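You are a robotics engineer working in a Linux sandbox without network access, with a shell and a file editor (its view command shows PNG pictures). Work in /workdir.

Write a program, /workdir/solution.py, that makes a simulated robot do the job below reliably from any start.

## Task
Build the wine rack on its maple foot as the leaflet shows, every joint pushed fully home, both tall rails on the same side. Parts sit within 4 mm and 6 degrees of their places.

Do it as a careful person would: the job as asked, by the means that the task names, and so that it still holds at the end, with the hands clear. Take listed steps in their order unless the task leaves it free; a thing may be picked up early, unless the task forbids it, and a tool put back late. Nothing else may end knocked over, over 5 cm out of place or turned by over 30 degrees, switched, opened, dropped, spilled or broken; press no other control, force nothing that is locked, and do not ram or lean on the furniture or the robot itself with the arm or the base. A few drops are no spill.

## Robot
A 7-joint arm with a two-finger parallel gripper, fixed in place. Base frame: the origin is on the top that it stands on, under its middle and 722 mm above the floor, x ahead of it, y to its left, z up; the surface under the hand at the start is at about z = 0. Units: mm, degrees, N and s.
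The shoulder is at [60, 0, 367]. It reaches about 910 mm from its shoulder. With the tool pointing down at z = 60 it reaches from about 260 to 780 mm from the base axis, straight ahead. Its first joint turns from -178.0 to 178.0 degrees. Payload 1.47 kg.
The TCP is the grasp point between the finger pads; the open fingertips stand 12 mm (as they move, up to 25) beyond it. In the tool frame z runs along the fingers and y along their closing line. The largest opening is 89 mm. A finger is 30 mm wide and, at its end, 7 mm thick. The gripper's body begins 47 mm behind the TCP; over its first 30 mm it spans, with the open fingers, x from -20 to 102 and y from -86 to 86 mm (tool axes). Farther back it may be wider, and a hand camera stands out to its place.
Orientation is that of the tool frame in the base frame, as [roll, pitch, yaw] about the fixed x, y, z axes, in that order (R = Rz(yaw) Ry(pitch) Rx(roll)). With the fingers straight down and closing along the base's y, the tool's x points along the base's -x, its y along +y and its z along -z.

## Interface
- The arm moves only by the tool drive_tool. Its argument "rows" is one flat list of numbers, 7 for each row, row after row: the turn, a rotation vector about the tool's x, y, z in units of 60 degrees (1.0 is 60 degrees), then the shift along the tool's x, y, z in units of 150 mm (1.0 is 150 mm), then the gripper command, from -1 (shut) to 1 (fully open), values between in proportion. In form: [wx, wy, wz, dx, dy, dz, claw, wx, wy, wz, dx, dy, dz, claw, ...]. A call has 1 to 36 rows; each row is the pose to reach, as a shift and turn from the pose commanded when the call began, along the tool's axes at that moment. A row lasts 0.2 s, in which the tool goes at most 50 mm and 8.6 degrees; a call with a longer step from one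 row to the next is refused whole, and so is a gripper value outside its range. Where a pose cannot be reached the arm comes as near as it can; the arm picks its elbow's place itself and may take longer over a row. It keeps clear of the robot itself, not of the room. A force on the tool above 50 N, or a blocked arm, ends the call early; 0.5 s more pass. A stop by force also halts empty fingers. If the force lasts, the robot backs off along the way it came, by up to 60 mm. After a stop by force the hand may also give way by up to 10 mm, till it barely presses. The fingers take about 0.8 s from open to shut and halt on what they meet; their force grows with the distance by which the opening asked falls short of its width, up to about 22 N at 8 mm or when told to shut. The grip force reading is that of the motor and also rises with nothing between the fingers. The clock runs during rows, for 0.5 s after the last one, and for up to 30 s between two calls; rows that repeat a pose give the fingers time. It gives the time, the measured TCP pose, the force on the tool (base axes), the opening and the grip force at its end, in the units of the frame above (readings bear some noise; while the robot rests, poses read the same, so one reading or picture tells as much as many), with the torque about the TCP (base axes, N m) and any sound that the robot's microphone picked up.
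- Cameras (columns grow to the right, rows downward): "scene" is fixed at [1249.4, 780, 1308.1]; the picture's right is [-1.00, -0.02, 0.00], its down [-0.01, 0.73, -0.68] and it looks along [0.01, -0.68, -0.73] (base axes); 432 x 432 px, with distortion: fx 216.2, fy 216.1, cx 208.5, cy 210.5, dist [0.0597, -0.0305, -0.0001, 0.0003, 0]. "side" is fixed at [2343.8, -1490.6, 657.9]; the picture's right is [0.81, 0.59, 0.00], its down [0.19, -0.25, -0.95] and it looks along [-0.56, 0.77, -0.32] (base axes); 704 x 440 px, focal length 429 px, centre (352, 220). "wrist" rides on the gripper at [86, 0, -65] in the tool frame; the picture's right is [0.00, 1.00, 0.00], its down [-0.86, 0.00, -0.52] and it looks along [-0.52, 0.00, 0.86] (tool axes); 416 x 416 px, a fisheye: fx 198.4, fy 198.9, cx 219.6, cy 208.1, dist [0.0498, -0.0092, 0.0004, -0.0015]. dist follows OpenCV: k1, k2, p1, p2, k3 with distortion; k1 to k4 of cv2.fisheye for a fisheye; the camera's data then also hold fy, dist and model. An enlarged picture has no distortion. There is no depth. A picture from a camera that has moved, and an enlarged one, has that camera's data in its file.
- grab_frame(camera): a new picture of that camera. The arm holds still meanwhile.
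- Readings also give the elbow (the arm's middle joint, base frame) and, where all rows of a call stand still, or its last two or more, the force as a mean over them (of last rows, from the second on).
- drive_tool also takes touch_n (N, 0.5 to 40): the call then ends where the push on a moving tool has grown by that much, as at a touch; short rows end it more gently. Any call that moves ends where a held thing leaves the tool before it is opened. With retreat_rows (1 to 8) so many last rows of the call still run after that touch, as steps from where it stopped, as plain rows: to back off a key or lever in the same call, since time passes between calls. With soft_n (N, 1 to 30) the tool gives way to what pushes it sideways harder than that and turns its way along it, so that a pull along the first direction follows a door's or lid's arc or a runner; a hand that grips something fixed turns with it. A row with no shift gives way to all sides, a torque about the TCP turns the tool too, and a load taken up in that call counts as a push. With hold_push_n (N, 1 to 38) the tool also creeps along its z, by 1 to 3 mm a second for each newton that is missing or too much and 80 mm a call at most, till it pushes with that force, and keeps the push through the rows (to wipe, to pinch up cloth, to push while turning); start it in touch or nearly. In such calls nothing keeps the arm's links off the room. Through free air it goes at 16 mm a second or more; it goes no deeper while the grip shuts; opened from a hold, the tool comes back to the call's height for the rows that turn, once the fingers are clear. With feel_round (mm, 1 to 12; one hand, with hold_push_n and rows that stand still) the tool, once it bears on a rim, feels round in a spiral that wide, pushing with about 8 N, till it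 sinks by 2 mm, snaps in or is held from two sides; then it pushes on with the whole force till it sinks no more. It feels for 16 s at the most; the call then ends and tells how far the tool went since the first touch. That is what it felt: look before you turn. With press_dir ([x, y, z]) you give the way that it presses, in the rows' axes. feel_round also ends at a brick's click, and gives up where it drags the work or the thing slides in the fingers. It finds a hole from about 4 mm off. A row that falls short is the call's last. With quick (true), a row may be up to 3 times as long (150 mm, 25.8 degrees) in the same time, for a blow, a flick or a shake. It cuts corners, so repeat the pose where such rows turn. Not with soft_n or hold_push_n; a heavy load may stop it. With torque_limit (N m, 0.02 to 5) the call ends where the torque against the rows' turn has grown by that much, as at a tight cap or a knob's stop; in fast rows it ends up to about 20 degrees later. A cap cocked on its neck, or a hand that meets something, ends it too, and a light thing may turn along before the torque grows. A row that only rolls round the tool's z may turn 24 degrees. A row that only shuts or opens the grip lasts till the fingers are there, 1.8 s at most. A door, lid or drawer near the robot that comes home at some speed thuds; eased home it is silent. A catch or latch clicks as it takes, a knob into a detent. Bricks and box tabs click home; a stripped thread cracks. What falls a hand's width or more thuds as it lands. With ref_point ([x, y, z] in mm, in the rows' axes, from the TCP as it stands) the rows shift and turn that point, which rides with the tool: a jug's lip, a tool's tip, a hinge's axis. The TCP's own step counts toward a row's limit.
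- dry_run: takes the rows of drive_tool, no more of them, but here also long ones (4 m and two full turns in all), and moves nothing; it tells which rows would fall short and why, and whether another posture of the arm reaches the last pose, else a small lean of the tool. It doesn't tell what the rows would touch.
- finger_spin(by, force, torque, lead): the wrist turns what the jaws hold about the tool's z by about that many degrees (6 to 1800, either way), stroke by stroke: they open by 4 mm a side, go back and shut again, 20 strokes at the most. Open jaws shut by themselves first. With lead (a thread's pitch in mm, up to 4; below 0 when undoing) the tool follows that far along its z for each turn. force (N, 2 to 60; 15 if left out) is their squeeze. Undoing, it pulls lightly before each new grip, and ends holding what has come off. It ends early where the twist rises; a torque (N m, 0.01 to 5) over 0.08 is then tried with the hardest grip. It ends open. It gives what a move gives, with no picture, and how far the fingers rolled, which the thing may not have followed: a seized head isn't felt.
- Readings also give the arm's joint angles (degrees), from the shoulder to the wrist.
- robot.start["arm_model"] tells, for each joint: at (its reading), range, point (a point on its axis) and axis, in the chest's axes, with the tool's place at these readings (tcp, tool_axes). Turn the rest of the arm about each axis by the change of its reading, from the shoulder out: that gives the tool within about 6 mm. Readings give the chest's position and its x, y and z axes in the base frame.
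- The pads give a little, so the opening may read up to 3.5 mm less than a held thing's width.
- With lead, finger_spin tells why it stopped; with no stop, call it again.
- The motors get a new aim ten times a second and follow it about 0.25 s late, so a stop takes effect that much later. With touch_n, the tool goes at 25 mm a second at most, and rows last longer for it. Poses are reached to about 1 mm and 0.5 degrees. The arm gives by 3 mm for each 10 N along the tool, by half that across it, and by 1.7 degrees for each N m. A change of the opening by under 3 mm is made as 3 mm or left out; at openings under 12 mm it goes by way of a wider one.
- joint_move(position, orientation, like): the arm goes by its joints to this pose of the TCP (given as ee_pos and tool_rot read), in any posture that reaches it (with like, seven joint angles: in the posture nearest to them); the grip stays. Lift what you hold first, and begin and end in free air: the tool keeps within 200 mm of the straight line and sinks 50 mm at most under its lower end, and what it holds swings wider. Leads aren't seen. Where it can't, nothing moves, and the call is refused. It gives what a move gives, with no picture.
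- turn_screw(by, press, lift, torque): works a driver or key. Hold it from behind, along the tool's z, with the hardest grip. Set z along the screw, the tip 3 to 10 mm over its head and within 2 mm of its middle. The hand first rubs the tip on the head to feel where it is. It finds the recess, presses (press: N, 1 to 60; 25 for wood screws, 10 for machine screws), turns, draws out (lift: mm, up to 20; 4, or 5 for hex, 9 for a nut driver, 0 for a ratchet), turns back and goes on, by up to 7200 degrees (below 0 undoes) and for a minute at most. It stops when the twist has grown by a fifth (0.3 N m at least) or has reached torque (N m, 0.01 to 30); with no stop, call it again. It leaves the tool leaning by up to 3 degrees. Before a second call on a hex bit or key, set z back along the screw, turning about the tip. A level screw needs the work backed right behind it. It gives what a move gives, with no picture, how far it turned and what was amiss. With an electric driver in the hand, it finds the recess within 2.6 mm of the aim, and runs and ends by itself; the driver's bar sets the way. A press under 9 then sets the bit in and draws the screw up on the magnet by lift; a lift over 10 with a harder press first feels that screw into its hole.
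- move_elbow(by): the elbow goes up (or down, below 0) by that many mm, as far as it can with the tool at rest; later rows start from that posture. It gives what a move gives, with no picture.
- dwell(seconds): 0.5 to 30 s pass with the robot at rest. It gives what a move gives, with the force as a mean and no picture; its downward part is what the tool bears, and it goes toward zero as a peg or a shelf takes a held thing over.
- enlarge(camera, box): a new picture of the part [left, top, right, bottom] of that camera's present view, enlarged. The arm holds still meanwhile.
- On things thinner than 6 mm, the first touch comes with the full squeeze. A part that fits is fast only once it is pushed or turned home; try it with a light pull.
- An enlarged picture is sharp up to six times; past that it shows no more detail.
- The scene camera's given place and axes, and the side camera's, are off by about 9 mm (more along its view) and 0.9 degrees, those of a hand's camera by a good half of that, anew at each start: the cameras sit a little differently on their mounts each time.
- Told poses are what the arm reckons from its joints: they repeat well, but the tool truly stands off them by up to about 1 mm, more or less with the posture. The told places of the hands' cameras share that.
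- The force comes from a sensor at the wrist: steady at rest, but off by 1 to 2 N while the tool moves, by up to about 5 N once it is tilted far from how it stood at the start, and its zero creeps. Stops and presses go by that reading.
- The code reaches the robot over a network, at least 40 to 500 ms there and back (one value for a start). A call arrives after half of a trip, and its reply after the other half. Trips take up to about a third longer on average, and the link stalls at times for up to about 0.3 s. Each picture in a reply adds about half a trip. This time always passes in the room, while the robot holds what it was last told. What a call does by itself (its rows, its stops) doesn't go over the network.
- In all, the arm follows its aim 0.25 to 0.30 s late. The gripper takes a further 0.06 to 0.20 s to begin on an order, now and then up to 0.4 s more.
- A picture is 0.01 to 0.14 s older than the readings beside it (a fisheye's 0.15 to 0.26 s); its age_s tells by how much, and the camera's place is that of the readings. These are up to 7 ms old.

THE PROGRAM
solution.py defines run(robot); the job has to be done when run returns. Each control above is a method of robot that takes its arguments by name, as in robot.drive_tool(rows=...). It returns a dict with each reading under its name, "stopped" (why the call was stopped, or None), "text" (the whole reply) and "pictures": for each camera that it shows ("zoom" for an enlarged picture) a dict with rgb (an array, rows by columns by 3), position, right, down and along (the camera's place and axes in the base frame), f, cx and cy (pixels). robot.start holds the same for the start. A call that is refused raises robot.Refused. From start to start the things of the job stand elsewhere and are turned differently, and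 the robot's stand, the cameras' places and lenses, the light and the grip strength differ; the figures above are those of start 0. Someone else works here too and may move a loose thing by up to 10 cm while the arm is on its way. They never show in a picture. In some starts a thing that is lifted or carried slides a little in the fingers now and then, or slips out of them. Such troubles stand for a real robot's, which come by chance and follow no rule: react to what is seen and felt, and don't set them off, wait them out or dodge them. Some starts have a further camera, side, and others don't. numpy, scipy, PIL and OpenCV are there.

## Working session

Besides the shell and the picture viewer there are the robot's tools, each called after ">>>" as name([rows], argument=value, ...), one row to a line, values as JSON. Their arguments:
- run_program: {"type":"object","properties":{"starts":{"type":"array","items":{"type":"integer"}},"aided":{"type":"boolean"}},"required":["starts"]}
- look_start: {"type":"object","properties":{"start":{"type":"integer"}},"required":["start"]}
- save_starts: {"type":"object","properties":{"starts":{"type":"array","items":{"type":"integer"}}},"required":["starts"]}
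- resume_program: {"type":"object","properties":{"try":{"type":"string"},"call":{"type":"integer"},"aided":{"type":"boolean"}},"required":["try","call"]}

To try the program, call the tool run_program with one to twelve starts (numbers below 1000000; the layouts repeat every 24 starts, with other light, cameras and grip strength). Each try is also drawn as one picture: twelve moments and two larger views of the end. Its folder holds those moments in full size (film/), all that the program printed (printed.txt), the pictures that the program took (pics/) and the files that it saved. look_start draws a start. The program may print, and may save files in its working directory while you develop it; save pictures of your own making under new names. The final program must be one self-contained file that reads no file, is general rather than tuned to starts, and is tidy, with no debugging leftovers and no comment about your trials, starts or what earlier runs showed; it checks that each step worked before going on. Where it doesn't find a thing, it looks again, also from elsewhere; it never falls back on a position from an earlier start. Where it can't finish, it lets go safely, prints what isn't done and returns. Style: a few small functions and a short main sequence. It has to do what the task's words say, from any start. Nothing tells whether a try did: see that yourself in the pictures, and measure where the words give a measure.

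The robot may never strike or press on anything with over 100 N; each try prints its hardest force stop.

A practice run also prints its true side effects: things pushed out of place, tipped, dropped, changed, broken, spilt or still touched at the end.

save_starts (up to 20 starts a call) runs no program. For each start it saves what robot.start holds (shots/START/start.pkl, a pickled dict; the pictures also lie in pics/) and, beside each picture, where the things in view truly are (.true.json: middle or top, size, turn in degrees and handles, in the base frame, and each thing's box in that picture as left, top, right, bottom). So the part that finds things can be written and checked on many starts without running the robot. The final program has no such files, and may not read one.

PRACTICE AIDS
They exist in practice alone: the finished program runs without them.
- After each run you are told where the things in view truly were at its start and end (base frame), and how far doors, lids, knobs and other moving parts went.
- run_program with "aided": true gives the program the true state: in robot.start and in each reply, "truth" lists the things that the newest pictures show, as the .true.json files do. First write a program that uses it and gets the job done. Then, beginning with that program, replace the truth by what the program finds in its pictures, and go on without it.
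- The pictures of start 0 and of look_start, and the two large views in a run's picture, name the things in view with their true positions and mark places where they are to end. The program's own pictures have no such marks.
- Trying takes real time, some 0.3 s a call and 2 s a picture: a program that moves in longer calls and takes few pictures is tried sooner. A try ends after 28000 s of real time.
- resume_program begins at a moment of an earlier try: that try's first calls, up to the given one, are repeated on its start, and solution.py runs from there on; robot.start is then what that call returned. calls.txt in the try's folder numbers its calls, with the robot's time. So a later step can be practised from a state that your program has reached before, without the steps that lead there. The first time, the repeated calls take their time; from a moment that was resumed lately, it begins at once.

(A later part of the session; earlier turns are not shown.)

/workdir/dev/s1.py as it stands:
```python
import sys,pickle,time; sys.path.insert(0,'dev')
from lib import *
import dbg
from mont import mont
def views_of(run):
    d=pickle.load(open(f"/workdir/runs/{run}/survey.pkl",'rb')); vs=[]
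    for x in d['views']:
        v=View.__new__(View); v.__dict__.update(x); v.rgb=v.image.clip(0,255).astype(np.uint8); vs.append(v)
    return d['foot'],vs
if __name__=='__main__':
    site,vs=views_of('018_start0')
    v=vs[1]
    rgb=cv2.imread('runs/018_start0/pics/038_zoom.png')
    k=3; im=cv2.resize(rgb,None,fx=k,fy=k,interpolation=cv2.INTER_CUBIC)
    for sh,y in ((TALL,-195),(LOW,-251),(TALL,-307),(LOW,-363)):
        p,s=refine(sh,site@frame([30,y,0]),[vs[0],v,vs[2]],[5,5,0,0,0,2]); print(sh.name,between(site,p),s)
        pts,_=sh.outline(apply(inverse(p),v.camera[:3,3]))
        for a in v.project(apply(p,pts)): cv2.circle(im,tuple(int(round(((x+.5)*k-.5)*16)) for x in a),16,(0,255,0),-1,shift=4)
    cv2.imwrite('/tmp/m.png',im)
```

```bash
cd /workdir/dev; cat p5_survey.py p6_handling.py
```

```text
# ---------------------------------------------------------------- finding the loose parts

KIT = {TALL: 2, LOW: 2, RUNNER: 2, POST: 4, FINIAL: 4}
STATIONS = ((30, -280), (30, -100), (100, 100), (100, 280), (-60, 200), (60, 380), (-120, 330))
SEARCHED = box((-290, 260), (-490, 460), (-BOARD_TOP, 1 - BOARD_TOP))
VOXELS = (110, 190, 42)
POST_HOLES = [(x, 368, 2) for x in (-75, -5, 65, 135)]


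def centred(shape, middle, roll=0, pitch=0, yaw=0):
    return frame(middle, yaw, pitch, roll) @ frame(-shape.centre)


def guesses(bench, shape, middle, angles):
    """Poses about a middle that look much alike in the rough: as they are, and levelled on the ground."""
    roll, pitch, yaw = angles
    if shape is FINIAL:
        turns = [(0, 0, 0)] + [(0, 90, yaw) for yaw in range(0, 360, 30)]
    elif shape is POST:
        turns = [(0, pitch, yaw), (0, pitch + 180, yaw)]
    else:
        turns = [(roll, pitch, yaw) for roll in range(0, 360, 30)]
    grounds = set(bench.floor(skin([around(middle, 8)], 16)))
    for turn in np.array(turns):
        square = np.r_[90 * np.round(turn[:2] / 90), turn[2]]
        level = centred(shape, middle, *square)
        lowest = apply(level, shape.skin)[:, 2].min()
        if np.abs(turn - square).max() < 10:
            yield from (raised(level, ground - lowest) for ground in grounds if lowest - ground < 16)
        if shape is not FINIAL or lowest > max(grounds) + 8:
            yield from (centred(shape, middle - drop * Z, *turn) for drop in (0, 9))


def best_fit(shape, poses, views, others=(), play=1.5):
    """The best of several guesses at a resting part's pose, refined. play is the doubt in the height of a level one."""
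    def slack(pose):
        upward = np.abs(pose[2, :3]) > 0.9995
        doubts = np.r_[np.where(upward, play, 4), np.where(upward, 15 if shape.turned else 2, play / 3)]
        return (doubts if upward.any() else np.array([4, 4, 4, 8, 8, 4])) * [1, 1, 1, 1, 1, not shape.turned]
    for reaches in ((7, 5, 3), (2, 1, 1)):
        fits = sorted((refine(shape, pose, views, slack(pose), reaches, others, shape.centre) for pose in poses),
                      key=lambda fit: -fit.evidence)
        poses = [fit.pose for fit in fits[:5]]
    return fits[0]


def missing(bench, shape):
    return KIT[shape] - sum(part.shape is shape for part in bench.parts)


def admit(bench, sightings, least):
    """Adds the best supported sightings that do not lie inside a known part."""
    for shape, (pose, support, _) in sorted(sightings, key=lambda sighting: -sighting[1].support):
        core = apply(pose, np.outer([-0.5, -0.25, 0, 0.25, 0.5], X * shape.skin[:, 0].max()) + Z * shape.height * 0.7)
        if support > least and missing(bench, shape) and clear(core, bench.others(), 2):
            bench.parts.append(Part(shape, pose))
            log("seen", shape.name, between(bench.site, pose), pose[:3, 3], support)  # DEBUG


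def expected_sightings(bench, views):
    """Fits of parts that stand as they are laid out: boards on their edges, posts in their holder; and of a part in its seat."""
    area, slot = moved_boxes(bench.site, [SEARCHED])[0], bench.open_slots()[0]
    places = [(shape, [pose]) for shape in (TALL, LOW, RUNNER) if missing(bench, shape)
              for base in (BOARD_TOP, 0) for pose, _ in by_edges(shape, views, area, base, 5)]
    places += [(POST, [bench.site @ frame(hole)]) for hole in POST_HOLES if missing(bench, POST)]
    places += [(slot.shape, [raised(slot.seat, proud) for proud in (0, 10, 20, 30)])]
    return [(shape, best_fit(shape, poses, views, bench.others(), 0.5)) for shape, poses in places]


def colour_ratios(bench, views, grid):
    """Green over red and blue over red at the points of a grid in each view, relative to the board's grey."""
    board = level_grid(moved_boxes(bench.site, [BOARD])[0], BOARD_TOP + 1)[::4, ::4]
    grey = np.median(np.concatenate([view.sample(view.project(board))[view.shows(board, bench.others())] for view in views]), 0)
    for view in views:
        colours = (view.sample(view.project(grid.reshape(-1, *grid.shape[2:]))).reshape(grid.shape) + 1) / grey
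        yield colours[..., 1:] / colours[..., :1]


def colour_volume(bench, views, ratios, grid, hue):
    """How well the views agree, from 0 to 1, that something unknown of a hue is at the points of a grid.
    That hue tells nothing where a known thing of the same hue, or the room beyond the table, lies behind."""
    tinted = ((ratios > hue[0]) & (ratios < hue[1])).all(-1)
    likely, volume = tinted.sum(0) > 1, np.zeros(grid.shape[:-1])
    others = STAND + moved_boxes(bench.site, BEHIND_BOARD) + bench.others()
    alike = STAND + moved_boxes(bench.site, HOLDERS) + [b for part in bench.parts if part.shape.hue is hue for b in part.boxes]
    points, votes, seen = grid[likely], np.zeros(likely.sum()), 1
    for view, match in zip(views, tinted[:, likely]):
        eye, shown = view.camera[:3, 3], view.shows(points, others)
        beyond = 5 * points[shown] - 4 * eye
        telling = hidden(eye, beyond, moved_boxes(bench.site, [SEARCHED])) & ~hidden(eye, beyond, alike)
        votes[shown] += np.where(match[shown], telling, -2)
        seen = seen + shown
    volume[likely] = np.maximum(votes / seen, 0)
    return volume


def identify(bench, views):
    """Finds the parts that are not known yet in the views: first where they are expected, then by their colour."""
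    sightings, corner = expected_sightings(bench, views), bench.site @ SEARCHED[0] @ frame(-SEARCHED[1])
    admit(bench, sightings, 0.75)
    grid = apply(corner, VOXEL * np.moveaxis(np.indices(VOXELS), 0, -1))
    ratios = np.array(list(colour_ratios(bench, views, grid)))
    for shape in KIT:
        if count := missing(bench, shape):
            for middle, angles in by_colour(shape, colour_volume(bench, views, ratios, grid, shape.hue), count + 2):
                poses = guesses(bench, shape, apply(corner, middle), angles + Z * heading(corner[:3, 0]))
                sightings.append((shape, best_fit(shape, poses, views, bench.others())))
                log("  fit", sightings[-1][1].support, between(bench.site, sightings[-1][1].pose))  # DEBUG
            admit(bench, sightings, 0.75)
    admit(bench, sightings, 0.6)


def survey(bench):
    """Looks over the board from several sides, and forgets where the loose parts were before."""
    views = []
    for x, y in STATIONS:
        bench.travel(*bench.viewpoints(apply(bench.site, [x, y, 0])))
        if bench.hand.claw < 1:
            bench.hand.grip(89)
        views.append(bench.eye.wide())
    save(bench, 'survey', views=views)  # DEBUG
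    bench.parts = bench.rack
    identify(bench, views)


# ---------------------------------------------------------------- planning grips

BACKS, LIFT, LEAN = (55, 35), 22, 16
ENTRY = {RUNNER: 40, POST: 16, FINIAL: 14}  # how far above its seat a part begins to engage
HOVER = {TALL: 85, LOW: 85, RUNNER: 65, POST: 40, FINIAL: 40}
RACK = box((-150, 150), (-175, 175), (0, 200))
FINISHED = Shape("rack", [box((-114, 114), (-146, 146), (0, 180)), box((-70, 70), (-157, 157), (0, 192))])

Hold = namedtuple("Hold", "tools grip width")  # tool poses that hold a part alike; the tool in its frame; its width there
Access = namedtuple("Access", "tool opening back swing entry")  # how the hand gets to a part or to the part's goal


class Slot:
    """A place in the rack, given by points on the parts in other slots."""

    def __init__(self, shape, *anchors):
        self.shape, self.anchors, self.part = shape, anchors, None

    @property
    def seat(self):
        points = [apply(slot.part.pose, point) for slot, point in self.anchors]
        return frame(np.mean(points, 0), heading(points[-1] - points[0]))


def leaflet(foot):
    """The slots of each of the leaflet's steps. The tall rails go on the side away from the robot."""
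    base = Slot(FOOT)
    base.part = foot
    sides, ends = ((TALL, RAIL_X), (LOW, -RAIL_X)), (-BAR_Y, BAR_Y)
    lower = [Slot(shape, *((base, [x, y, 0]) for y in ends)) for shape, x in sides]
    posts = [Slot(POST, (base, [x, y, 10])) for x in (POST_X, -POST_X) for y in ends]
    runners = [Slot(RUNNER, *((base, [x, y, STOREY]) for x in (-POST_X, POST_X))) for y in ends]
    upper = [Slot(shape, *((runner, [x, 0, 0]) for runner in runners)) for shape, x in sides]
    finials = [Slot(FINIAL, (runner, [x, 0, 26])) for x in (POST_X, -POST_X) for runner in runners]
    return [lower, posts, runners, upper, finials]


def entries(shape):
    """Ways into a seat, as poses relative to it. A rail leans, dips one edge into its notches, is brought up
    against their walls and straightens there; the other parts are led in by their chamfers."""
    if shape in ENTRY:
        return [[frame(Z * (ENTRY[shape] + 5))]]

    def leaning(side, roll, gap, depth):
        return frame([0, side * 6.3, 26], roll=-side * roll) @ frame([0, -side * (6 + gap), -13 - depth])
    stages = [(LEAN, 4, 2), *np.linspace((LEAN, -1, 2), (0, -2, 2.5), 9), (0, -2, 5), (0, 0.3, 8)]
    return [[raised(leaning(side, *stages[0]), 22)] + [leaning(side, *stage) for stage in stages] for side in (1, -1)]


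def pinch(x, low, pitch=0, roll=0, width=0):
    """The tool in a part's frame: it closes along y at x, with the lowest corner of its pads at the height low."""
    tool, tip = frame(roll=roll) @ downward([0, 0, 0], 0, pitch), fingertip(width)
    spot = apply(tool, [-np.clip(pitch / 3, -7, 7), 0, tip - 8])
    corners = apply(tool, [[side * PAD_HALF, 0, tip] for side in (-1, 1)])
    return shifted(tool, [x - spot[0], -spot[1], low - corners[:, 2].min()])


def side_pinch(low, pitch):
    """A pinch from the side of a finial, with the pads just short of the ground that it lies on."""
    tilt = np.radians(abs(pitch))
    return pinch(np.sign(pitch) * (FINIAL.radius - 2.5 - 22 * np.cos(tilt) - 8 * np.sin(tilt)), low, pitch)


def twins(bench, shape, pose, grip):
    """The tool poses at which a grip holds a part alike, those that turn the wrist least first."""
    bearing = heading(pose[:3, 3] - bench.hand.arm.shoulder)
    tools = [pose @ frame(yaw=yaw) @ grip for yaw in range(0, 360, 15 if shape.turned else 180)]
    return sorted((tool for tool in tools if tool[2, 2] < 0.2),
                  key=lambda tool: abs(wrap(heading(tool[:3, 1]) + 90 - bearing)) + 500 * abs(tool[2, 1]) * shape.turned)


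def hold_by(bench, part, grip, width):
    return Hold(twins(bench, part.shape, part.pose, grip), grip, width)


def rail_holds(bench, part, rolls, depths, places):
    """Holds on a rail's faces. The tool may be rolled against them; the pads then turn the rail square."""
    for roll, depth, (x, pitch) in product(rolls, depths, places):
        tools = twins(bench, part.shape, part.pose, pinch(x, part.shape.height - depth, pitch, roll))
        yield Hold(tools, pinch(x, part.shape.height - depth, pitch), 12 + max(abs(roll) - 10, 0) * 0.6)


def quarter_turns(part):
    """How often a board has rolled over from upright."""
    return round(heading(part.pose[2, [2, 1]]) / 90)


def across_holds(bench, part, lows, places, pitches):
    """Holds from above on a part that lies on its side or on its back."""
    shape = part.shape
    turn = frame(pitch=90) if shape.turned else frame(roll=-90 * quarter_turns(part))
    _, width, depth = np.ptp(shape.skin @ turn[:3, :3], axis=0)
    for low, pitch, x, yaw in product(lows, pitches, places, (0, 180)):
        yield hold_by(bench, part, frame(shape.centre) @ turn @ frame(yaw=yaw) @ pinch(x, low - depth / 2, pitch, 0, width), width)


def firm_holds(bench, part):
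    """Holds with which a part can be fitted, the best first."""
    shape = part.shape
    if shape is POST:
        if not part.upright:
            yield from across_holds(bench, part, (2.5, 5), (0, 20, -20), (45, -45, 30, -30, 15, -15, 0))
        yield from (hold_by(bench, part, pinch(0, 115, pitch), 10) for pitch in (0, -15, 15, -30, 30, -45, 45))
    elif shape is FINIAL and part.upright:
        for (x, low), pitch in product(((0, 3), (6, 3), (-6, 3), (0, 14.5)), (0, -10, 15, -20, 25, -30, 35, 45)):
            yield hold_by(bench, part, pinch(x, low, pitch), 24)
    elif shape is FINIAL:
        yield from (hold_by(bench, part, side_pinch(3.5, pitch), 24) for pitch in (70, 80, 90, -70, -80, -90, 60, -60))
    elif shape is RUNNER:
        for low, x, pitch in product((4, 14), (0, 25, -25), (0, -15, 15, -30, 30)):
            yield hold_by(bench, part, pinch(x, low, pitch), 24)
    elif part.upright:
        yield from rail_holds(bench, part, (0, 6, -6, 11, -11), (36, 28), ((0, 0), (0, 15), (0, -15), (0, 35), (-42, 35)))
        yield from rail_holds(bench, part, (0, 6, -6, 11, -11, 16.5, -16.5, 19, -19), (20, 14), ((42, 0), (-42, 0), (-42, 32)))
    else:
        yield from rail_holds(bench, part, (0, 15, -15, 30, -30, 45, -45), (22,), list(product((42, -42), (0, 30, -30))))


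def rough_holds(bench, part):
    """Holds that will do to move a part aside as it is: a rail may be pinched at an end, a lying finial from any side."""
    if part.upright:
        if part.shape in (TALL, LOW):
            yield from rail_holds(bench, part, (0, 5, -5, 9, -9), (22,), list(product((42, -42, 132, -132), (0, 15, 32))))
        yield from firm_holds(bench, part)
    elif part.shape is FINIAL:
        for low, pitch in product((3, 7), (0, -10, -20, -25, -30, 15, 30)):
            for tool in twins(bench, FINIAL, frame(part.middle - Z * FINIAL.radius), pinch(0, low, pitch)):
                yield Hold([tool], inverse(part.pose) @ tool, 33)
    else:
        places = (0, 25, -25, 50, -50) if part.shape in (POST, RUNNER) else (42, -42)
        yield from across_holds(bench, part, (2.5, 4.5, 7), places, (0, 15, -15, 30, -30))


def room_for(bench, part, width, poses):
    """The widest of some openings with which the hand is free at all the poses, and a swing of the elbow with which
    the arm reaches them; or None."""
    obstacles, arm = bench.obstacles(part), bench.hand.arm

    def free(points, margin):
        return all(clear(apply(pose, points), obstacles, margin) for pose in poses)
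    openings = (w for w in round(width) + np.array([16, 10, 6]) if free(finger_skin(w), 2))
    swings = (swing for swing in bench.swings if all(arm.posture(pose, swing) is not None for pose in poses))
    return next(zip(openings, swings), None) if free(BODY_SKIN, 7) else None


def lift_off(tool, back):
    return [raised(tool, LIFT), raised(backed(tool, back - LIFT), LIFT)]


def way_in(bench, part, hold):
    """How the hand can take a part with a hold and lift it from under nothing, or None."""
    above = [b for other in bench.parts if other.middle[2] > part.middle[2] for b in other.boxes]
    for back, tool in product(BACKS, hold.tools):
        lifted = lift_off(tool, back)
        room = room_for(bench, part, hold.width, [backed(tool, back), tool, *lifted])
        if room and all(clear(apply(pose @ inverse(hold.grip), part.shape.skin), above, 0.5) for pose in lifted):
            return Access(tool, room[0], back, room[1], None)
    return None


def way_out(bench, part, hold, goals, ways):
    """How the hand can bring a part to one of the goals by one of the ways, and leave it there, or None."""
    for goal in goals:
        for back, tool, entry in product(BACKS, twins(bench, part.shape, goal, hold.grip), ways):
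            entering = [tool @ inverse(hold.grip) @ pose @ hold.grip for pose in entry[:2]]
            if room := room_for(bench, part, hold.width, [raised(tool, HOVER[part.shape]), backed(tool, back), tool, *entering]):
                return Access(tool, room[0], back, room[1], entry)
    return None


def routes_exist(bench, part, hold, taking, leaving):
    """Whether the hand can get to a part, and from there to the part's goal."""
    laden, posture = copy(bench), bench.hand.arm.posture
    laden.held, laden.in_hand = part, inverse(hold.grip)
    near, lifted = (posture(pose, taking.swing) for pose in (backed(taking.tool, taking.back), lift_off(taking.tool, taking.back)[1]))
    hover = posture(raised(leaving.tool, HOVER[part.shape]), leaving.swing)
    return bench.route(bench.hand.joints, near, taking.opening) and laden.route(lifted, hover, hold.width)


def plans(bench, part, holds, goals, ways=([],)):
    """The holds with which a part can be brought to one of the goals, each with its way in and out."""
    for hold in holds if goals else ():
        taking = way_in(bench, part, hold)
        leaving = taking and way_out(bench, part, hold, goals, ways)
        if leaving and routes_exist(bench, part, hold, taking, leaving):
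            yield part, hold, taking, leaving


def free_spots(bench, part, lift=0, roll=0, pitch=0):
    """Poses on the board for a part that is turned so, away from the rack and from where it is; the best first."""
    shape, shoulder, spots = part.shape, bench.hand.arm.shoulder, []
    rest, obstacles = centred(shape, 0 * Z, roll, pitch), bench.others(part) + moved_boxes(bench.foot.pose, [RACK])
    if shape is POST and not pitch:
        holes = [bench.site @ frame(hole) for hole in POST_HOLES]
        return [hole for hole in holes if clear(apply(hole, POST.skin), obstacles, 10)]
    if abs(rest[2, 2] - part.pose[2, 2]) < 0.2 and part is not bench.held:
        obstacles += part.boxes
    rest = raised(rest, lift - apply(rest, shape.skin)[:, 2].min())
    holders, yaws = moved_boxes(bench.site, HOLDERS), (0, 45, -45, 90, -90) if pitch else (0,) if shape.turned else (0, 90, 180, -90)
    for x, y, yaw in product(range(-30, 121, 30), range(-335, 340, 14), yaws):
        at = apply(bench.site, [x, y, 0])
        spot = frame(at, yaw + heading(at - shoulder if shape.turned else bench.site[:3, 0])) @ rest
        points = apply(spot, shape.skin)
        if bench.floor(points).all() and clear(points, holders, 30 if shape is FINIAL else 1 if lift else 5):
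            room = clearance(points, obstacles, 60)
            spots += [(abs(length((at - shoulder)[:2]) - 450) / 10 + abs(yaw) / 50 - room, spot)] * int(room > 12)
    return [spot for _, spot in sorted(spots, key=lambda scored: scored[0])[:30]]


def perches(bench, part, slot):
    """Poses in which a rail lies flat across the bars of its slot, where it can be taken by its faces and fitted."""
    later, spots = copy(bench), []
    for y, yaw, roll in product((0, 20, -20, 40, -40, 60, -60), (0, 15, -15), (90, -90)):
        middle = np.r_[bench.foot.pose[:2, 3], slot.seat[2, 3] + 33] + y * slot.seat[:3, 1]
        perched = Part(part.shape, centred(part.shape, middle, roll, 0, heading(slot.seat[:3, 0]) + yaw))
        later.parts = [perched if other is part else other for other in bench.parts]
        if len(spots) < 4 and clear(perched.skin + 5 * Z, bench.others(part), 5):
            spots += [perched.pose] * any(plans(later, perched, firm_holds(later, perched), [slot.seat], entries(part.shape)))
    return spots


def plans_aside(bench, part):
    """Plans that put a part down at a free spot: upright or nearer to it if that can be done, or else as it lies."""
    shape, turns = part.shape, quarter_turns(part)
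    if part.upright:
        yield from plans(bench, part, rough_holds(bench, part), free_spots(bench, part))
        return
    if shape is FINIAL:  # the pads reach a little below its base
        tipping = (hold_by(bench, part, side_pinch(-2, pitch), 24) for pitch in (60, 50, 65))
        yield from plans(bench, part, tipping, free_spots(bench, part, 5))
    if shape is RUNNER and turns:  # let go on its edge, it falls onto the next face
        shallow = across_holds(bench, part, (13,), (0, 25, -25), (0, 15, -15, 30, -30))
        yield from plans(bench, part, shallow, free_spots(bench, part, 6, 90 * abs(turns) - 55))
    if shape.turned:
        yield from plans(bench, part, rough_holds(bench, part), free_spots(bench, part, pitch=90))
        return
    yield from plans(bench, part, firm_holds(bench, part), free_spots(bench, part))
    yield from plans(bench, part, rough_holds(bench, part), free_spots(bench, part, 11.5, 90 * abs(turns)))


def plans_to_fit(bench, slots):
    """Plans that fill one of the slots. A part that has fallen over gets the first choice of them."""
    shape = slots[0].shape
    for part in sorted(bench.loose(shape), key=lambda part: (part.upright, length(part.middle - apply(bench.site, 200 * X)))):
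        strays = [b for other in bench.loose(*KIT) if other is not part for b in other.boxes]
        seats = [slot.seat for slot in slots if clear(apply(slot.seat, shape.skin), strays, 1)]
        yield from plans(bench, part, firm_holds(bench, part), seats, entries(shape))


def plans_to_clear(bench, slots):
    """Plans that move a wanted part to a handier place, or else a part that is close to it or to its seat."""
    slot, wanted = slots[0], bench.loose(slots[0].shape)
    if slot.shape in (TALL, LOW) and wanted and not any(part.upright for part in wanted):
        yield from plans(bench, wanted[0], rough_holds(bench, wanted[0]), perches(bench, wanted[0], slot))
    crowded = moved_boxes(slot.seat, slot.shape.boxes) + [b for part in wanted for b in part.boxes]
    gaps = {part: clearance(part.skin, crowded, 90) + 3 * part.upright for part in bench.loose(*KIT)}
    for part in sorted(gaps, key=lambda part: gaps[part] + 20 * sum(length(part.middle - at) < 30 for at in bench.parked)):
        if gaps[part] < 90:
            yield from plans_aside(bench, part)


def plans_ahead(bench, slots):
    """Plans that move those parts away, before the posts go in, which the finished rack would shut in."""
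    for part in bench.loose(FINIAL, TALL, LOW) if slots[0].shape in (POST, RUNNER) else ():
        later = copy(bench)
        later.parts = [part, Part(FINISHED, bench.foot.pose)]
        if not any(way_in(later, part, hold) for hold in rough_holds(later, part)):
            yield from plans_aside(bench, part)
```

```bash
cd /workdir/dev; cat p7_work.py p9_debug.py e6.py s4.py mk.sh lg.sh; cat ck.py
```

```text
# ---------------------------------------------------------------- taking a part and fitting it

SEARCH = ((0, 0), (0, 0), (-2, 0), (2, 0), (0, 2), (0, -2))


def features(part):
    """Groups of points that enlarged pictures of a part should take in."""
    points = part.shape.skin
    if part.shape.turned or (part.shape is RUNNER and part.fitted):
        return [apply(part.pose, points)]
    along = points[:, int(part.shape is FOOT)]
    return [apply(part.pose, points[side * along > 0.55 * along.max()]) for side in (-1, 1)]


def look_at(bench, *parts):
    bench.hand.rest()
    return [bench.eye.close(points) for part in parts for points in features(part)]


def inspect(bench, part):
    """Measures a loose part from where the hand is. Tells whether it is near to how it was thought to be."""
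    shape, before, views, others = part.shape, part.pose, look_at(bench, part), bench.others(part)
    save(bench, "inspect", views=views, part=part)  # DEBUG
    pose, support = best_fit(shape, [before], views, others, play=1.5)
    if shape is FINIAL and (support < 0.8 or not part.upright):
        for _, other, better in finials_in(bench, views, around(part.middle, 30), others, GLOSSY_RED, 1, play=1.5):
            pose, support = (other, better) if better > support + 0.05 else (pose, support)
    log("inspect", shape.name, between(before, pose), support)  # DEBUG
    if support < 0.62:
        raise Trouble(f"a {shape.name} is not where it was")
    part.pose = pose
    return length(pose[:3, 3] - before[:3, 3]) < 6 and pose[:3, 2] @ before[:3, 2] > 0.985


def check_grip(bench):
    if bench.hand.width < 5:
        part, bench.held = bench.held, None
        bench.parts.remove(part)
        raise Trouble(f"a {part.shape.name} is not in the fingers")


def pull_up(hand, idle):
    """Lifts what the fingers hold with a steady pull, giving way sideways where it sticks. Tells whether it came."""
    start = hand.aim[2, 3]
    for _ in range(70):
        pull, risen = hand.force - idle, hand.pose[2, 3] - start
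        log("lifted", hand.width, pull, risen, hand.aim[2, 3] - start, hand.state["time"])  # DEBUG
        if risen > LIFT - 4 and length(pull) < 6:
            return True
        if risen > LIFT + 10:
            break
        step = np.minimum((pull + 15 * Z) * [0.15, 0.15, 0.45], [4, 4, hand.pose[2, 3] + 10 - hand.aim[2, 3]])
        hand.move(shifted(hand.aim, step), pace=4, rest=2)
    return False


def take(bench, part, hold, taking):
    """Takes a part and lifts it. Tells whether it did, or whether a close look calls for another plan."""
    hand, on_part = bench.hand, inverse(part.pose) @ taking.tool
    hand.grip(taking.opening)
    bench.travel(backed(taking.tool, taking.back), swings=[taking.swing])
    if not inspect(bench, part):
        return False
    tool = part.pose @ on_part
    hand.move(backed(tool, taking.back - 5))
    if hand.move(tool, touch_n=6):
        hand.move(backed(tool, taking.back))
        raise Trouble(f"the fingers met something on their way to a {part.shape.name}")
    idle = hand.force
    hand.grip(0)
    log("gripped", hand.width, hand.state["finger_force"], hand.force - idle)  # DEBUG
    if not pull_up(hand, idle):
        hand.move(tool, touch_n=6)
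        hand.grip(taking.opening)
        hand.move(backed(hand.aim, taking.back))
        raise Trouble(f"a {part.shape.name} is caught where it stands")
    bench.held, bench.in_hand, bench.hold = part, inverse(hold.grip), hold
    hand.move(*lift_off(tool, taking.back), pace=12)
    check_grip(bench)
    return True


def measure_load(bench, views):
    """Finds how the held part sits in the fingers; it may have slid down or turned between the pads."""
    part, flat = bench.held, 0.3 * (not bench.held.shape.turned)
    pivot = apply(inverse(bench.in_hand), [0, 0, fingertip(0) - 10])
    pose, support = refine(part.shape, part.pose, views, [1, 1, 1, 0.2, 0.1, flat], pivot=pivot)
    slid = max((refine(part.shape, raised(part.pose, -drop), views, [2, 1, 3, 0.2, 3, flat], pivot=pivot)
                for drop in (0, 4, 8, 12)), key=lambda fit: fit[1])
    log("in hand", between(part.pose, pose), support, between(part.pose, slid[0]), slid[1], bench.hand.width)  # DEBUG
    if slid[1] > support + 0.1:
        pose, support = slid
    if support < 0.55:
        raise Trouble(f"a {part.shape.name} does not sit in the fingers as it should")
    part.pose, bench.in_hand = pose, inverse(bench.hand.pose) @ pose


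def measure_supports(bench, supports, views):
    """Finds what the held part is to sit on; the rest of the rack goes with that."""
    seen = {}
    for below in supports:
        pose, support = refine(below.shape, below.pose, views, [1.5, 1.5, 0.7, 0.1, 0.1, 0.5], (5, 3, 2, 1, 1),
                               bench.others(below) + bench.held.boxes)
        log("support", below.shape.name, between(below.pose, pose), support)  # DEBUG
        if support > 0.7:
            seen[below] = pose
    if not seen:
        raise Trouble("the rack is not where it was")
    drift = np.mean([pose[:3, 3] - below.pose[:3, 3] for below, pose in seen.items()], 0) * [1, 1, 0]
    for part in bench.rack:
        part.pose = seen.get(part, shifted(part.pose, drift))


def measure(bench, slot):
    """Measures the held part and its seat in the same pictures. Gives the seat, turned as the part is."""
    check_grip(bench)
    part, supports = bench.held, list({anchor.part: None for anchor, _ in slot.anchors})
    part.pose = bench.hand.pose @ bench.in_hand
    views = look_at(bench, part, *supports)
    save(bench, "measure", views=views, part=part, supports=supports)  # DEBUG
    measure_load(bench, views)
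    measure_supports(bench, supports, views)
    turn = wrap(heading(part.pose[:3, 0]) - heading(slot.seat[:3, 0]))
    return slot.seat @ frame(yaw=turn if part.shape.turned else 180 * round(turn / 180))


def lower_into(bench, seat, entry):
    """Lowers the held part into a seat and pushes it home, or draws it out again. Tells whether it is home."""
    hand, grip = bench.hand, inverse(bench.in_hand)
    goal, above = seat @ grip, seat @ entry[0] @ grip
    hand.move(above, pace=15)
    if entry[1:]:
        hand.move(*(seat @ pose @ grip for pose in entry[1:]), touch_n=14)
        log("entered", between(hand.aim, hand.pose), hand.force, str(hand.state["stopped"])[:18])  # DEBUG
    hand.move(raised(goal, -5), touch_n=9)
    gap = hand.pose[2, 3] - goal[2, 3]
    log("down", gap, between(goal, hand.pose), hand.force, hand.width, str(hand.state["stopped"])[:18])  # DEBUG
    if gap > 2:
        hand.move(raised(hand.aim, above[2, 3] - hand.aim[2, 3]), pace=8)
        return False
    hand.move(raised(goal, -10), touch_n=12)
    log("pushed", hand.pose[2, 3] - goal[2, 3], hand.force)  # DEBUG
    hand.move(goal)
    return True


def insert(bench, slot, leaving):
    hover = raised(leaving.tool, HOVER[slot.shape])
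    bench.travel(hover, swings=[leaving.swing])
    for shift in SEARCH:
        seat = measure(bench, slot)
        if lower_into(bench, seat @ frame([*shift, 0]), leaving.entry):
            return
        bench.hand.move(hover, pace=15)
    raise Trouble(f"a {slot.shape.name} does not go in")


def release(bench, leaving):
    hand, part = bench.hand, bench.held
    part.pose, bench.held = hand.pose @ bench.in_hand, None
    hand.grip(leaving.opening)
    hand.move(backed(hand.aim, leaving.back), pace=20)


def verify(bench, slot, part):
    """Looks whether a part sits in its slot. One that stands proud stays loose, to be fitted again."""
    seat, views = slot.seat, look_at(bench, part)
    save(bench, "verify", views=views, part=part)  # DEBUG
    slack = [1, 1, 2, 0.5, 1, 0.5 * (not part.shape.turned)]
    fits = [refine(part.shape, raised(seat, proud), views, slack, others=bench.others(part)) for proud in (0, 5, 10)]
    pose, support = max(fits, key=lambda fit: fit[1] + 0.1 * (fit is fits[0]))
    log("verify", between(seat, pose), support, [fit[1] for fit in fits])  # DEBUG
    if support < 0.6:
        raise Trouble(f"a {part.shape.name} is not in its place")
    if np.abs(apply(pose, part.shape.skin) - apply(seat, part.shape.skin)).max() < 3:
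        part.pose, part.fitted, slot.part = seat, True, part
    else:
        part.pose, slot.setbacks = pose, slot.setbacks + 1


def set_down(bench, leaving):
    """Puts the held part down at a free spot, by touch."""
    hand, part = bench.hand, bench.held
    bench.travel(raised(leaving.tool, HOVER[part.shape]), swings=[leaving.swing])
    check_grip(bench)
    hand.move(raised(leaving.tool, 30), pace=15)
    hand.move(raised(leaving.tool, -3), touch_n=4)
    log("set down", between(leaving.tool, hand.pose), hand.force)  # DEBUG
    release(bench, leaving)
    bench.parked.append(part.middle)


def choose(bench, slot):
    """The plan to follow next, and whether it fills the slot. After setbacks it turns to other grips."""
    for planner, bench.swings in product((plans_ahead, plans_to_fit, plans_to_clear), (SWINGS[:1], SWINGS)):
        if found := list(islice(planner(bench, slot), slot.setbacks // 2 + 1)):
            return found[-1], planner is plans_to_fit
    raise Trouble(f"no {slot.shape.name} is to be had")


def advance(bench, slot):
    """Fits a part into a slot, or else makes room for that."""
    save(bench, "fit")  # DEBUG
    (part, hold, taking, leaving), fitting = choose(bench, slot)
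    log("=====" if fitting else "-----", part.shape.name, part.middle, part.upright, between(frame(roll=180), inverse(part.pose) @ taking.tool), *taking[1:4], *leaving[1:4], bench.hand.state["time"])  # DEBUG
    if not take(bench, part, hold, taking):
        return
    if fitting:
        insert(bench, slot, leaving)
        release(bench, leaving)
        verify(bench, slot, part)
    else:
        set_down(bench, leaving)
        survey(bench)


def empty_hand(bench):
    """Puts down what the hand still holds."""
    if bench.held:
        part = bench.held
        leaving = way_out(bench, part, bench.hold._replace(grip=inverse(bench.in_hand)), free_spots(bench, part, part.upright), [[]])
        if not leaving:
            raise Trouble(f"there is no place to put down a {part.shape.name}")
        set_down(bench, leaving)


def build(bench):
    """Fills the slots in their order. After any trouble it frees the hand and looks at everything anew."""
    in_doubt = True
    while (slot := next((slot for slot in bench.slots if not slot.part), None)) and slot.setbacks < 8 and len(bench.parked) < 12:
        try:
            if in_doubt:
                empty_hand(bench)
                survey(bench)
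            in_doubt = False
            advance(bench, slot)
        except Trouble as trouble:
            print("Trying again:", trouble)
            log("TROUBLE", trouble, bench.hand.state["time"], bench.hand.state["stopped"])  # DEBUG
            in_doubt, slot.setbacks = True, slot.setbacks + 1


import pickle as _pk, io as _io  # DEBUG
np.set_printoptions(precision=2, suppress=True, linewidth=220)  # DEBUG
def log(*a):  # DEBUG
    with open("log.txt", "a") as f: print(*[round(x, 2) if isinstance(x, float) else x for x in a], file=f)  # DEBUG
_G = dict(TALL=TALL, LOW=LOW, RUNNER=RUNNER, FOOT=FOOT, POST=POST, FINIAL=FINIAL, BAR=BAR, UNSEEN=UNSEEN, Part=Part, Slot=Slot, View=View, Hold=Hold, Access=Access)  # DEBUG
class _P(_pk.Pickler):  # DEBUG
    def persistent_id(s, o): return next((k for k, v in _G.items() if v is o), None)  # DEBUG
class _U(_pk.Unpickler):  # DEBUG
    def persistent_load(s, k): return _G[k]  # DEBUG
_view, _count = Eye.view, [-1]  # DEBUG
def _counted(self, picture):  # DEBUG
    v = _view(self, picture); v.n = _count[0]; _count[0] += 1; v.tool = self.hand.pose; v.told = told_pose(picture); return v  # DEBUG
Eye.view = _counted  # DEBUG
def save(b, tag, **more):  # DEBUG
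    if "views" in more: more["views"] = [{**vars(v), "image": None} for v in more["views"]]  # DEBUG
    d = dict(bench={k: v for k, v in vars(b).items() if k not in ("hand", "eye")}, mount=b.eye.mount, place=b.eye.place, aim=b.hand.aim, claw=b.hand.claw, shelf=b.hand.arm.shelf, more=more)  # DEBUG
    with open(f"{b.hand.state['time']:06.1f}_{tag}.pkl", "wb") as f: _P(f).dump(d)  # DEBUG
def upgrade(b):  # DEBUG
    if 'slots' in vars(b): s = b.slots or sum(leaflet(b.foot), []); b.steps = [s[:2], s[2:6], s[6:8], s[8:10], s[10:]]; del b.slots  # DEBUG
def load(robot, path):  # DEBUG
    d = _U(open(path, "rb")).load(); robot.start["pictures"] = robot.grab_frame(camera="wrist")["pictures"]; b = Bench(robot)  # DEBUG
    vars(b).update(d["bench"]); b.swings = SWINGS; upgrade(b); b.eye.mount, b.eye.place, b.hand.aim, b.hand.claw, b.hand.arm.shelf = d["mount"], d["place"], d["aim"], d["claw"], d["shelf"]  # DEBUG
    b.eye.fixtures = moved_boxes(b.site, [BOARD] + HOLDERS); b.fixtures = STAND + [TABLE] + moved_boxes(b.site, [BOARD] + HOLDERS + BEHIND_BOARD)  # DEBUG
    return b, d["more"]  # DEBUG
def run(robot):
    bench = Bench(robot)
    try:
        bench.set_site(find_foot(bench)); unfold(bench); calibrate(bench)
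        bench.slots = leaflet(bench.foot)
        build(bench)
    except Trouble as trouble:
        print("Not done:", trouble, bench.hand.state["time"], bench.hand.state["stopped"])
    print("open:", [slot.shape.name for slot in bench.slots if not slot.part])
from fake import *
import sys
SH={'tall':TALL,'low':LOW,'runner':RUNNER,'post':POST,'finial':FINIAL}
def scene(s):
    c,yaw,R=dbg.board(s); site=frame([*(c+R@[-30,0]),12],yaw); b=fake(s,site); b.parts=[b.foot]
    for t in dbg.truth(s):
        sh=next((v for k,v in SH.items() if k in t['name'].split()),None)
        if sh is None: continue
        at=np.array(t['centre'])-Z*sh.height/2
        if sh is FINIAL and t['centre'][2]==12: pose=lying(sh,at*[1,1,0],t['yaw'])
        else: pose=frame(at,t['yaw']+(90 if sh is RUNNER else 0))
        b.parts.append(Part(sh,pose))
    while missing(b,FINIAL): b.parts.append(Part(FINIAL,site@frame([100,250,0])))
    b.slots=leaflet(b.foot)
    return b
def desc(b,part,hold,t,l):
    g=inverse(part.pose)@t.tool; e=Rotation.from_matrix((frame(roll=180)@hold.grip)[:3,:3]).as_euler('XYZ',degrees=True)
    return f"{part.shape.name}{part.middle[:2].round()}{'' if part.upright else 'L'} p{e[1]:.0f} r{np.degrees(np.arcsin(t.tool[2,1])):.0f} x{hold.grip[0,3]:.0f} z{hold.grip[2,3]:.0f} o{t.opening}/{l.opening} b{t.back}/{l.back} sw {t.swing}/{l.swing}"
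def play(b,out):
    for _ in range(24):
        slot=next((s for s in b.slots if not s.part),None)
        if not slot: return
        t0=time.time()
        try: p,fit=choose(b,slot)
        except Trouble: p=None
        if not p or len(b.parked)>3: out.append(f"NONE {slot.shape.name} {[(q.middle.round(),q.upright) for q in b.loose(slot.shape)]}"); return
        part,hold,t,l=p; d=desc(b,*p); dt=time.time()-t0
        put(b,lift_off(t.tool,t.back)[1],hold.width,t.swing); b.held,b.in_hand=part,inverse(hold.grip); g=raised(l.tool,HOVER[part.shape]); r=b.route(b.hand.joints,b.hand.arm.posture(g,l.swing),hold.width); b.held=None
        d+=f' legs{len(r)}' if r else ' NOROUTE'
        part.pose=l.tool@inverse(hold.grip); put(b,backed(l.tool,l.back),l.opening,l.swing)
        if fit: part.fitted=True; slot.part=part; part.pose=slot.seat
        else: b.parked.append(part.middle); d='PARK '+d+f' -> {apply(inverse(b.site),part.middle).round()}'
        if not fit or dt>8 or not r or 'L p' in d or t.swing or l.swing or VERB: out.append(d+f' {dt:.1f}s')
VERB=len(sys.argv)<4
def one(s):
    b=scene(s); t=time.time(); out=[]; play(b,out)
    return '\n   '.join([f'{s} {time.time()-t:.0f}s']+out)
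if __name__=='__main__':
    from multiprocessing import Pool
    with Pool(2) as P:
        for r in P.imap(one,map(int,sys.argv[1:])): print(r,flush=True)
#!/bin/bash
# usage: mk.sh extra.py  -> solution.py = library + extra
cd /workdir; cat dev/p[0-9]_*.py > dev/lib.py; cat dev/lib.py "$@" > solution.py
#!/bin/bash
# compact log view: lg.sh run [n]
grep -v '^seen\|^unfold\|^sight\|^held\|^pushed\|^gripped\|^at grip\|^above\|^corr\|^lifted' /workdir/runs/$1/log.txt | sed 's/  */ /g; s/\[ /[/g; s/ \]/]/g; s/stopped in row/row/; s/-0\. /0 /g; s/0\. /0 /g; s/-\?0\.\]/0]/g' | cut -c1-${3:-120} | tail -${2:-20}
import sys,glob,time; sys.path.insert(0,'/workdir/dev')
from lib import *
import lib, dbg
from mont import mont
lib.log=lambda *a: print(*[round(x, 2) if isinstance(x, float) else x for x in a])
def anyp(arm,p): return next((j for s in SWINGS if (j:=arm.posture(p,s)) is not None),arm.solve(p,0)[0])
def ck(path):
    d=lib._U(open(path,'rb')).load(); run=path.rsplit('/',1)[0]
    fs=[f for f in sorted(glob.glob(run+'/pics/*.png'),key=lambda f:int(f.split('/')[-1].split('_')[0])) if '/000_' not in f and ('wrist' in f or 'zoom' in f)]
    vs=[]
    for x in d['more'].get('views',[]):
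        v=View.__new__(View); v.__dict__.update(x); v.file=fs[v.n]; v.rgb=cv2.imread(v.file)[:,:,::-1].copy(); v.image=cv2.GaussianBlur(v.rgb.astype(np.float32),(0,0),0.7); vs.append(v)
    return d,vs
def cks(run,tag): return sorted(glob.glob(f'/workdir/runs/{run}/*_{tag}.pkl'))
def overlay(v,items,k=2,others=()):
    im=cv2.resize(np.ascontiguousarray(v.rgb[:,:,::-1]),None,fx=k,fy=k,interpolation=cv2.INTER_CUBIC)
    for sh,p in items:
        pts=apply(p,sh.outline(apply(inverse(p),v.camera[:3,3]),p[2,:3])[0]); pts=pts[v.shows(pts,others)]
        for a in v.project(pts): cv2.circle(im,tuple(int(round(((x+.5)*k-.5)*16)) for x in a),14,(0,255,0),-1,shift=4)
    return im
def bench_at(path):
    from fake import FakeRobot
    d=lib._U(open(path,'rb')).load(); n=int(path.split('_start')[1].split('/')[0]); b=Bench(FakeRobot(n))
    vars(b).update(d['bench']); upgrade(b); b.eye.mount,b.eye.place,b.hand.aim,b.hand.claw,b.hand.arm.shelf=d['mount'],d['place'],d['aim'],d['claw'],d['shelf']
    b.hand.state=dict(b.hand.state,ee_pos=d['aim'][:3,3],tool_rot=Rotation.from_matrix(d['aim'][:3,:3]).as_euler('xyz',degrees=True),grip_width=44.4*(d['claw']+1)); b.hand.state['joint angles']=anyp(b.hand.arm,d['aim']); b.swings=SWINGS; b.fixtures=STAND+[TABLE]+moved_boxes(b.site,[BOARD]+HOLDERS+BEHIND_BOARD)
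    return b,d['more']
```

```bash
cd /workdir/dev; cat sub.py fake.py; cat t28.py; grep -n "joint_move" ../runs/059_start1/calls.txt | sed -n '20,40p' | cut -c1-200; tail -30 ../runs/059_start1/calls.txt | cut -c1-160 | head -5
```

```text
def sub(p,*pairs):
    p='/workdir/dev/'+p; s=open(p).read()
    for a,b in pairs:
        assert a in s,(p,a); s=s.replace(a,b)
    open(p,'w').write(s)
def cut(p,a,b,new):
    p='/workdir/dev/'+p; s=open(p).read(); i=s.index(a); j=s.index(b,i) if b else len(s)
    open(p,'w').write(s[:i]+new+s[j:])
from s1 import *
import lib
lib.log=lambda *a: print(*[round(x, 2) if isinstance(x, float) else x for x in a])
class FakeRobot:
    def __init__(s,n): s.start=pickle.load(open(f'/workdir/shots/{n%24}/start.pkl','rb'))
    def dwell(s,**k): return s.start
    def grab_frame(s,**k): return s.start
def fake(n,site):
    b=Bench(FakeRobot(n)); b.set_site(site); put(b,next(p for p in b.viewpoints(apply(site,[100,100,0])) if b.hand.arm.posture(p) is not None)); return b
def put(b,p,w=None,s=0):
    b.hand.aim=p; b.hand.state=dict(b.hand.state,ee_pos=p[:3,3],tool_rot=Rotation.from_matrix(p[:3,:3]).as_euler('xyz',degrees=True),grip_width=w or 40); b.hand.state['joint angles']=b.hand.arm.posture(p,s)
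from ck import *
fs=cks('059_start13','inspect')[-2:]
ims=[]
for f in fs:
    d,vs=ck(f); part=d['more']['part']
    ims+=[vs[0].rgb[:,:,::-1].copy(),overlay(vs[0],[(part.shape,part.pose)],k=1)]
    print(part.pose[:3,2],part.middle,vs[0].camera[:3,3])
    for yaw in range(0,360,30):
        p,s=best_fit(FINIAL,[lying(FINIAL,part.middle*[1,1,0],yaw)],vs,play=1.5); print(yaw,round(heading(p[:3,2])),round(s,2),end=' | ')
    print()
mont(ims,4,0.9,'/tmp/a.png')
89:89 161.1 s joint_move
90:90 162.3 s joint_move
107:107 186.4 s joint_move
117:117 202.3 s joint_move
118:118 204.0 s joint_move
119:119 206.0 s joint_move
123:123 213.7 s joint_move
126:126 217.5 s joint_move
129:129 225.5 s joint_move
132:132 230.5 s joint_move
135:135 234.7 s joint_move
138:138 238.5 s joint_move
142:142 259.8 s joint_move
152:152 276.5 s joint_move
166:166 296.9 s joint_move
176:176 312.5 s joint_move
190:190 333.2 s joint_move
200:200 350.7 s joint_move
201:201 351.8 s joint_move
214:214 372.9 s joint_move
218:218 380.2 s joint_move
332 638.2 s joint_move
333 639.5 s dwell
334 639.8 s grab_frame
335 641.7 s joint_move
336 642.9 s dwell
```

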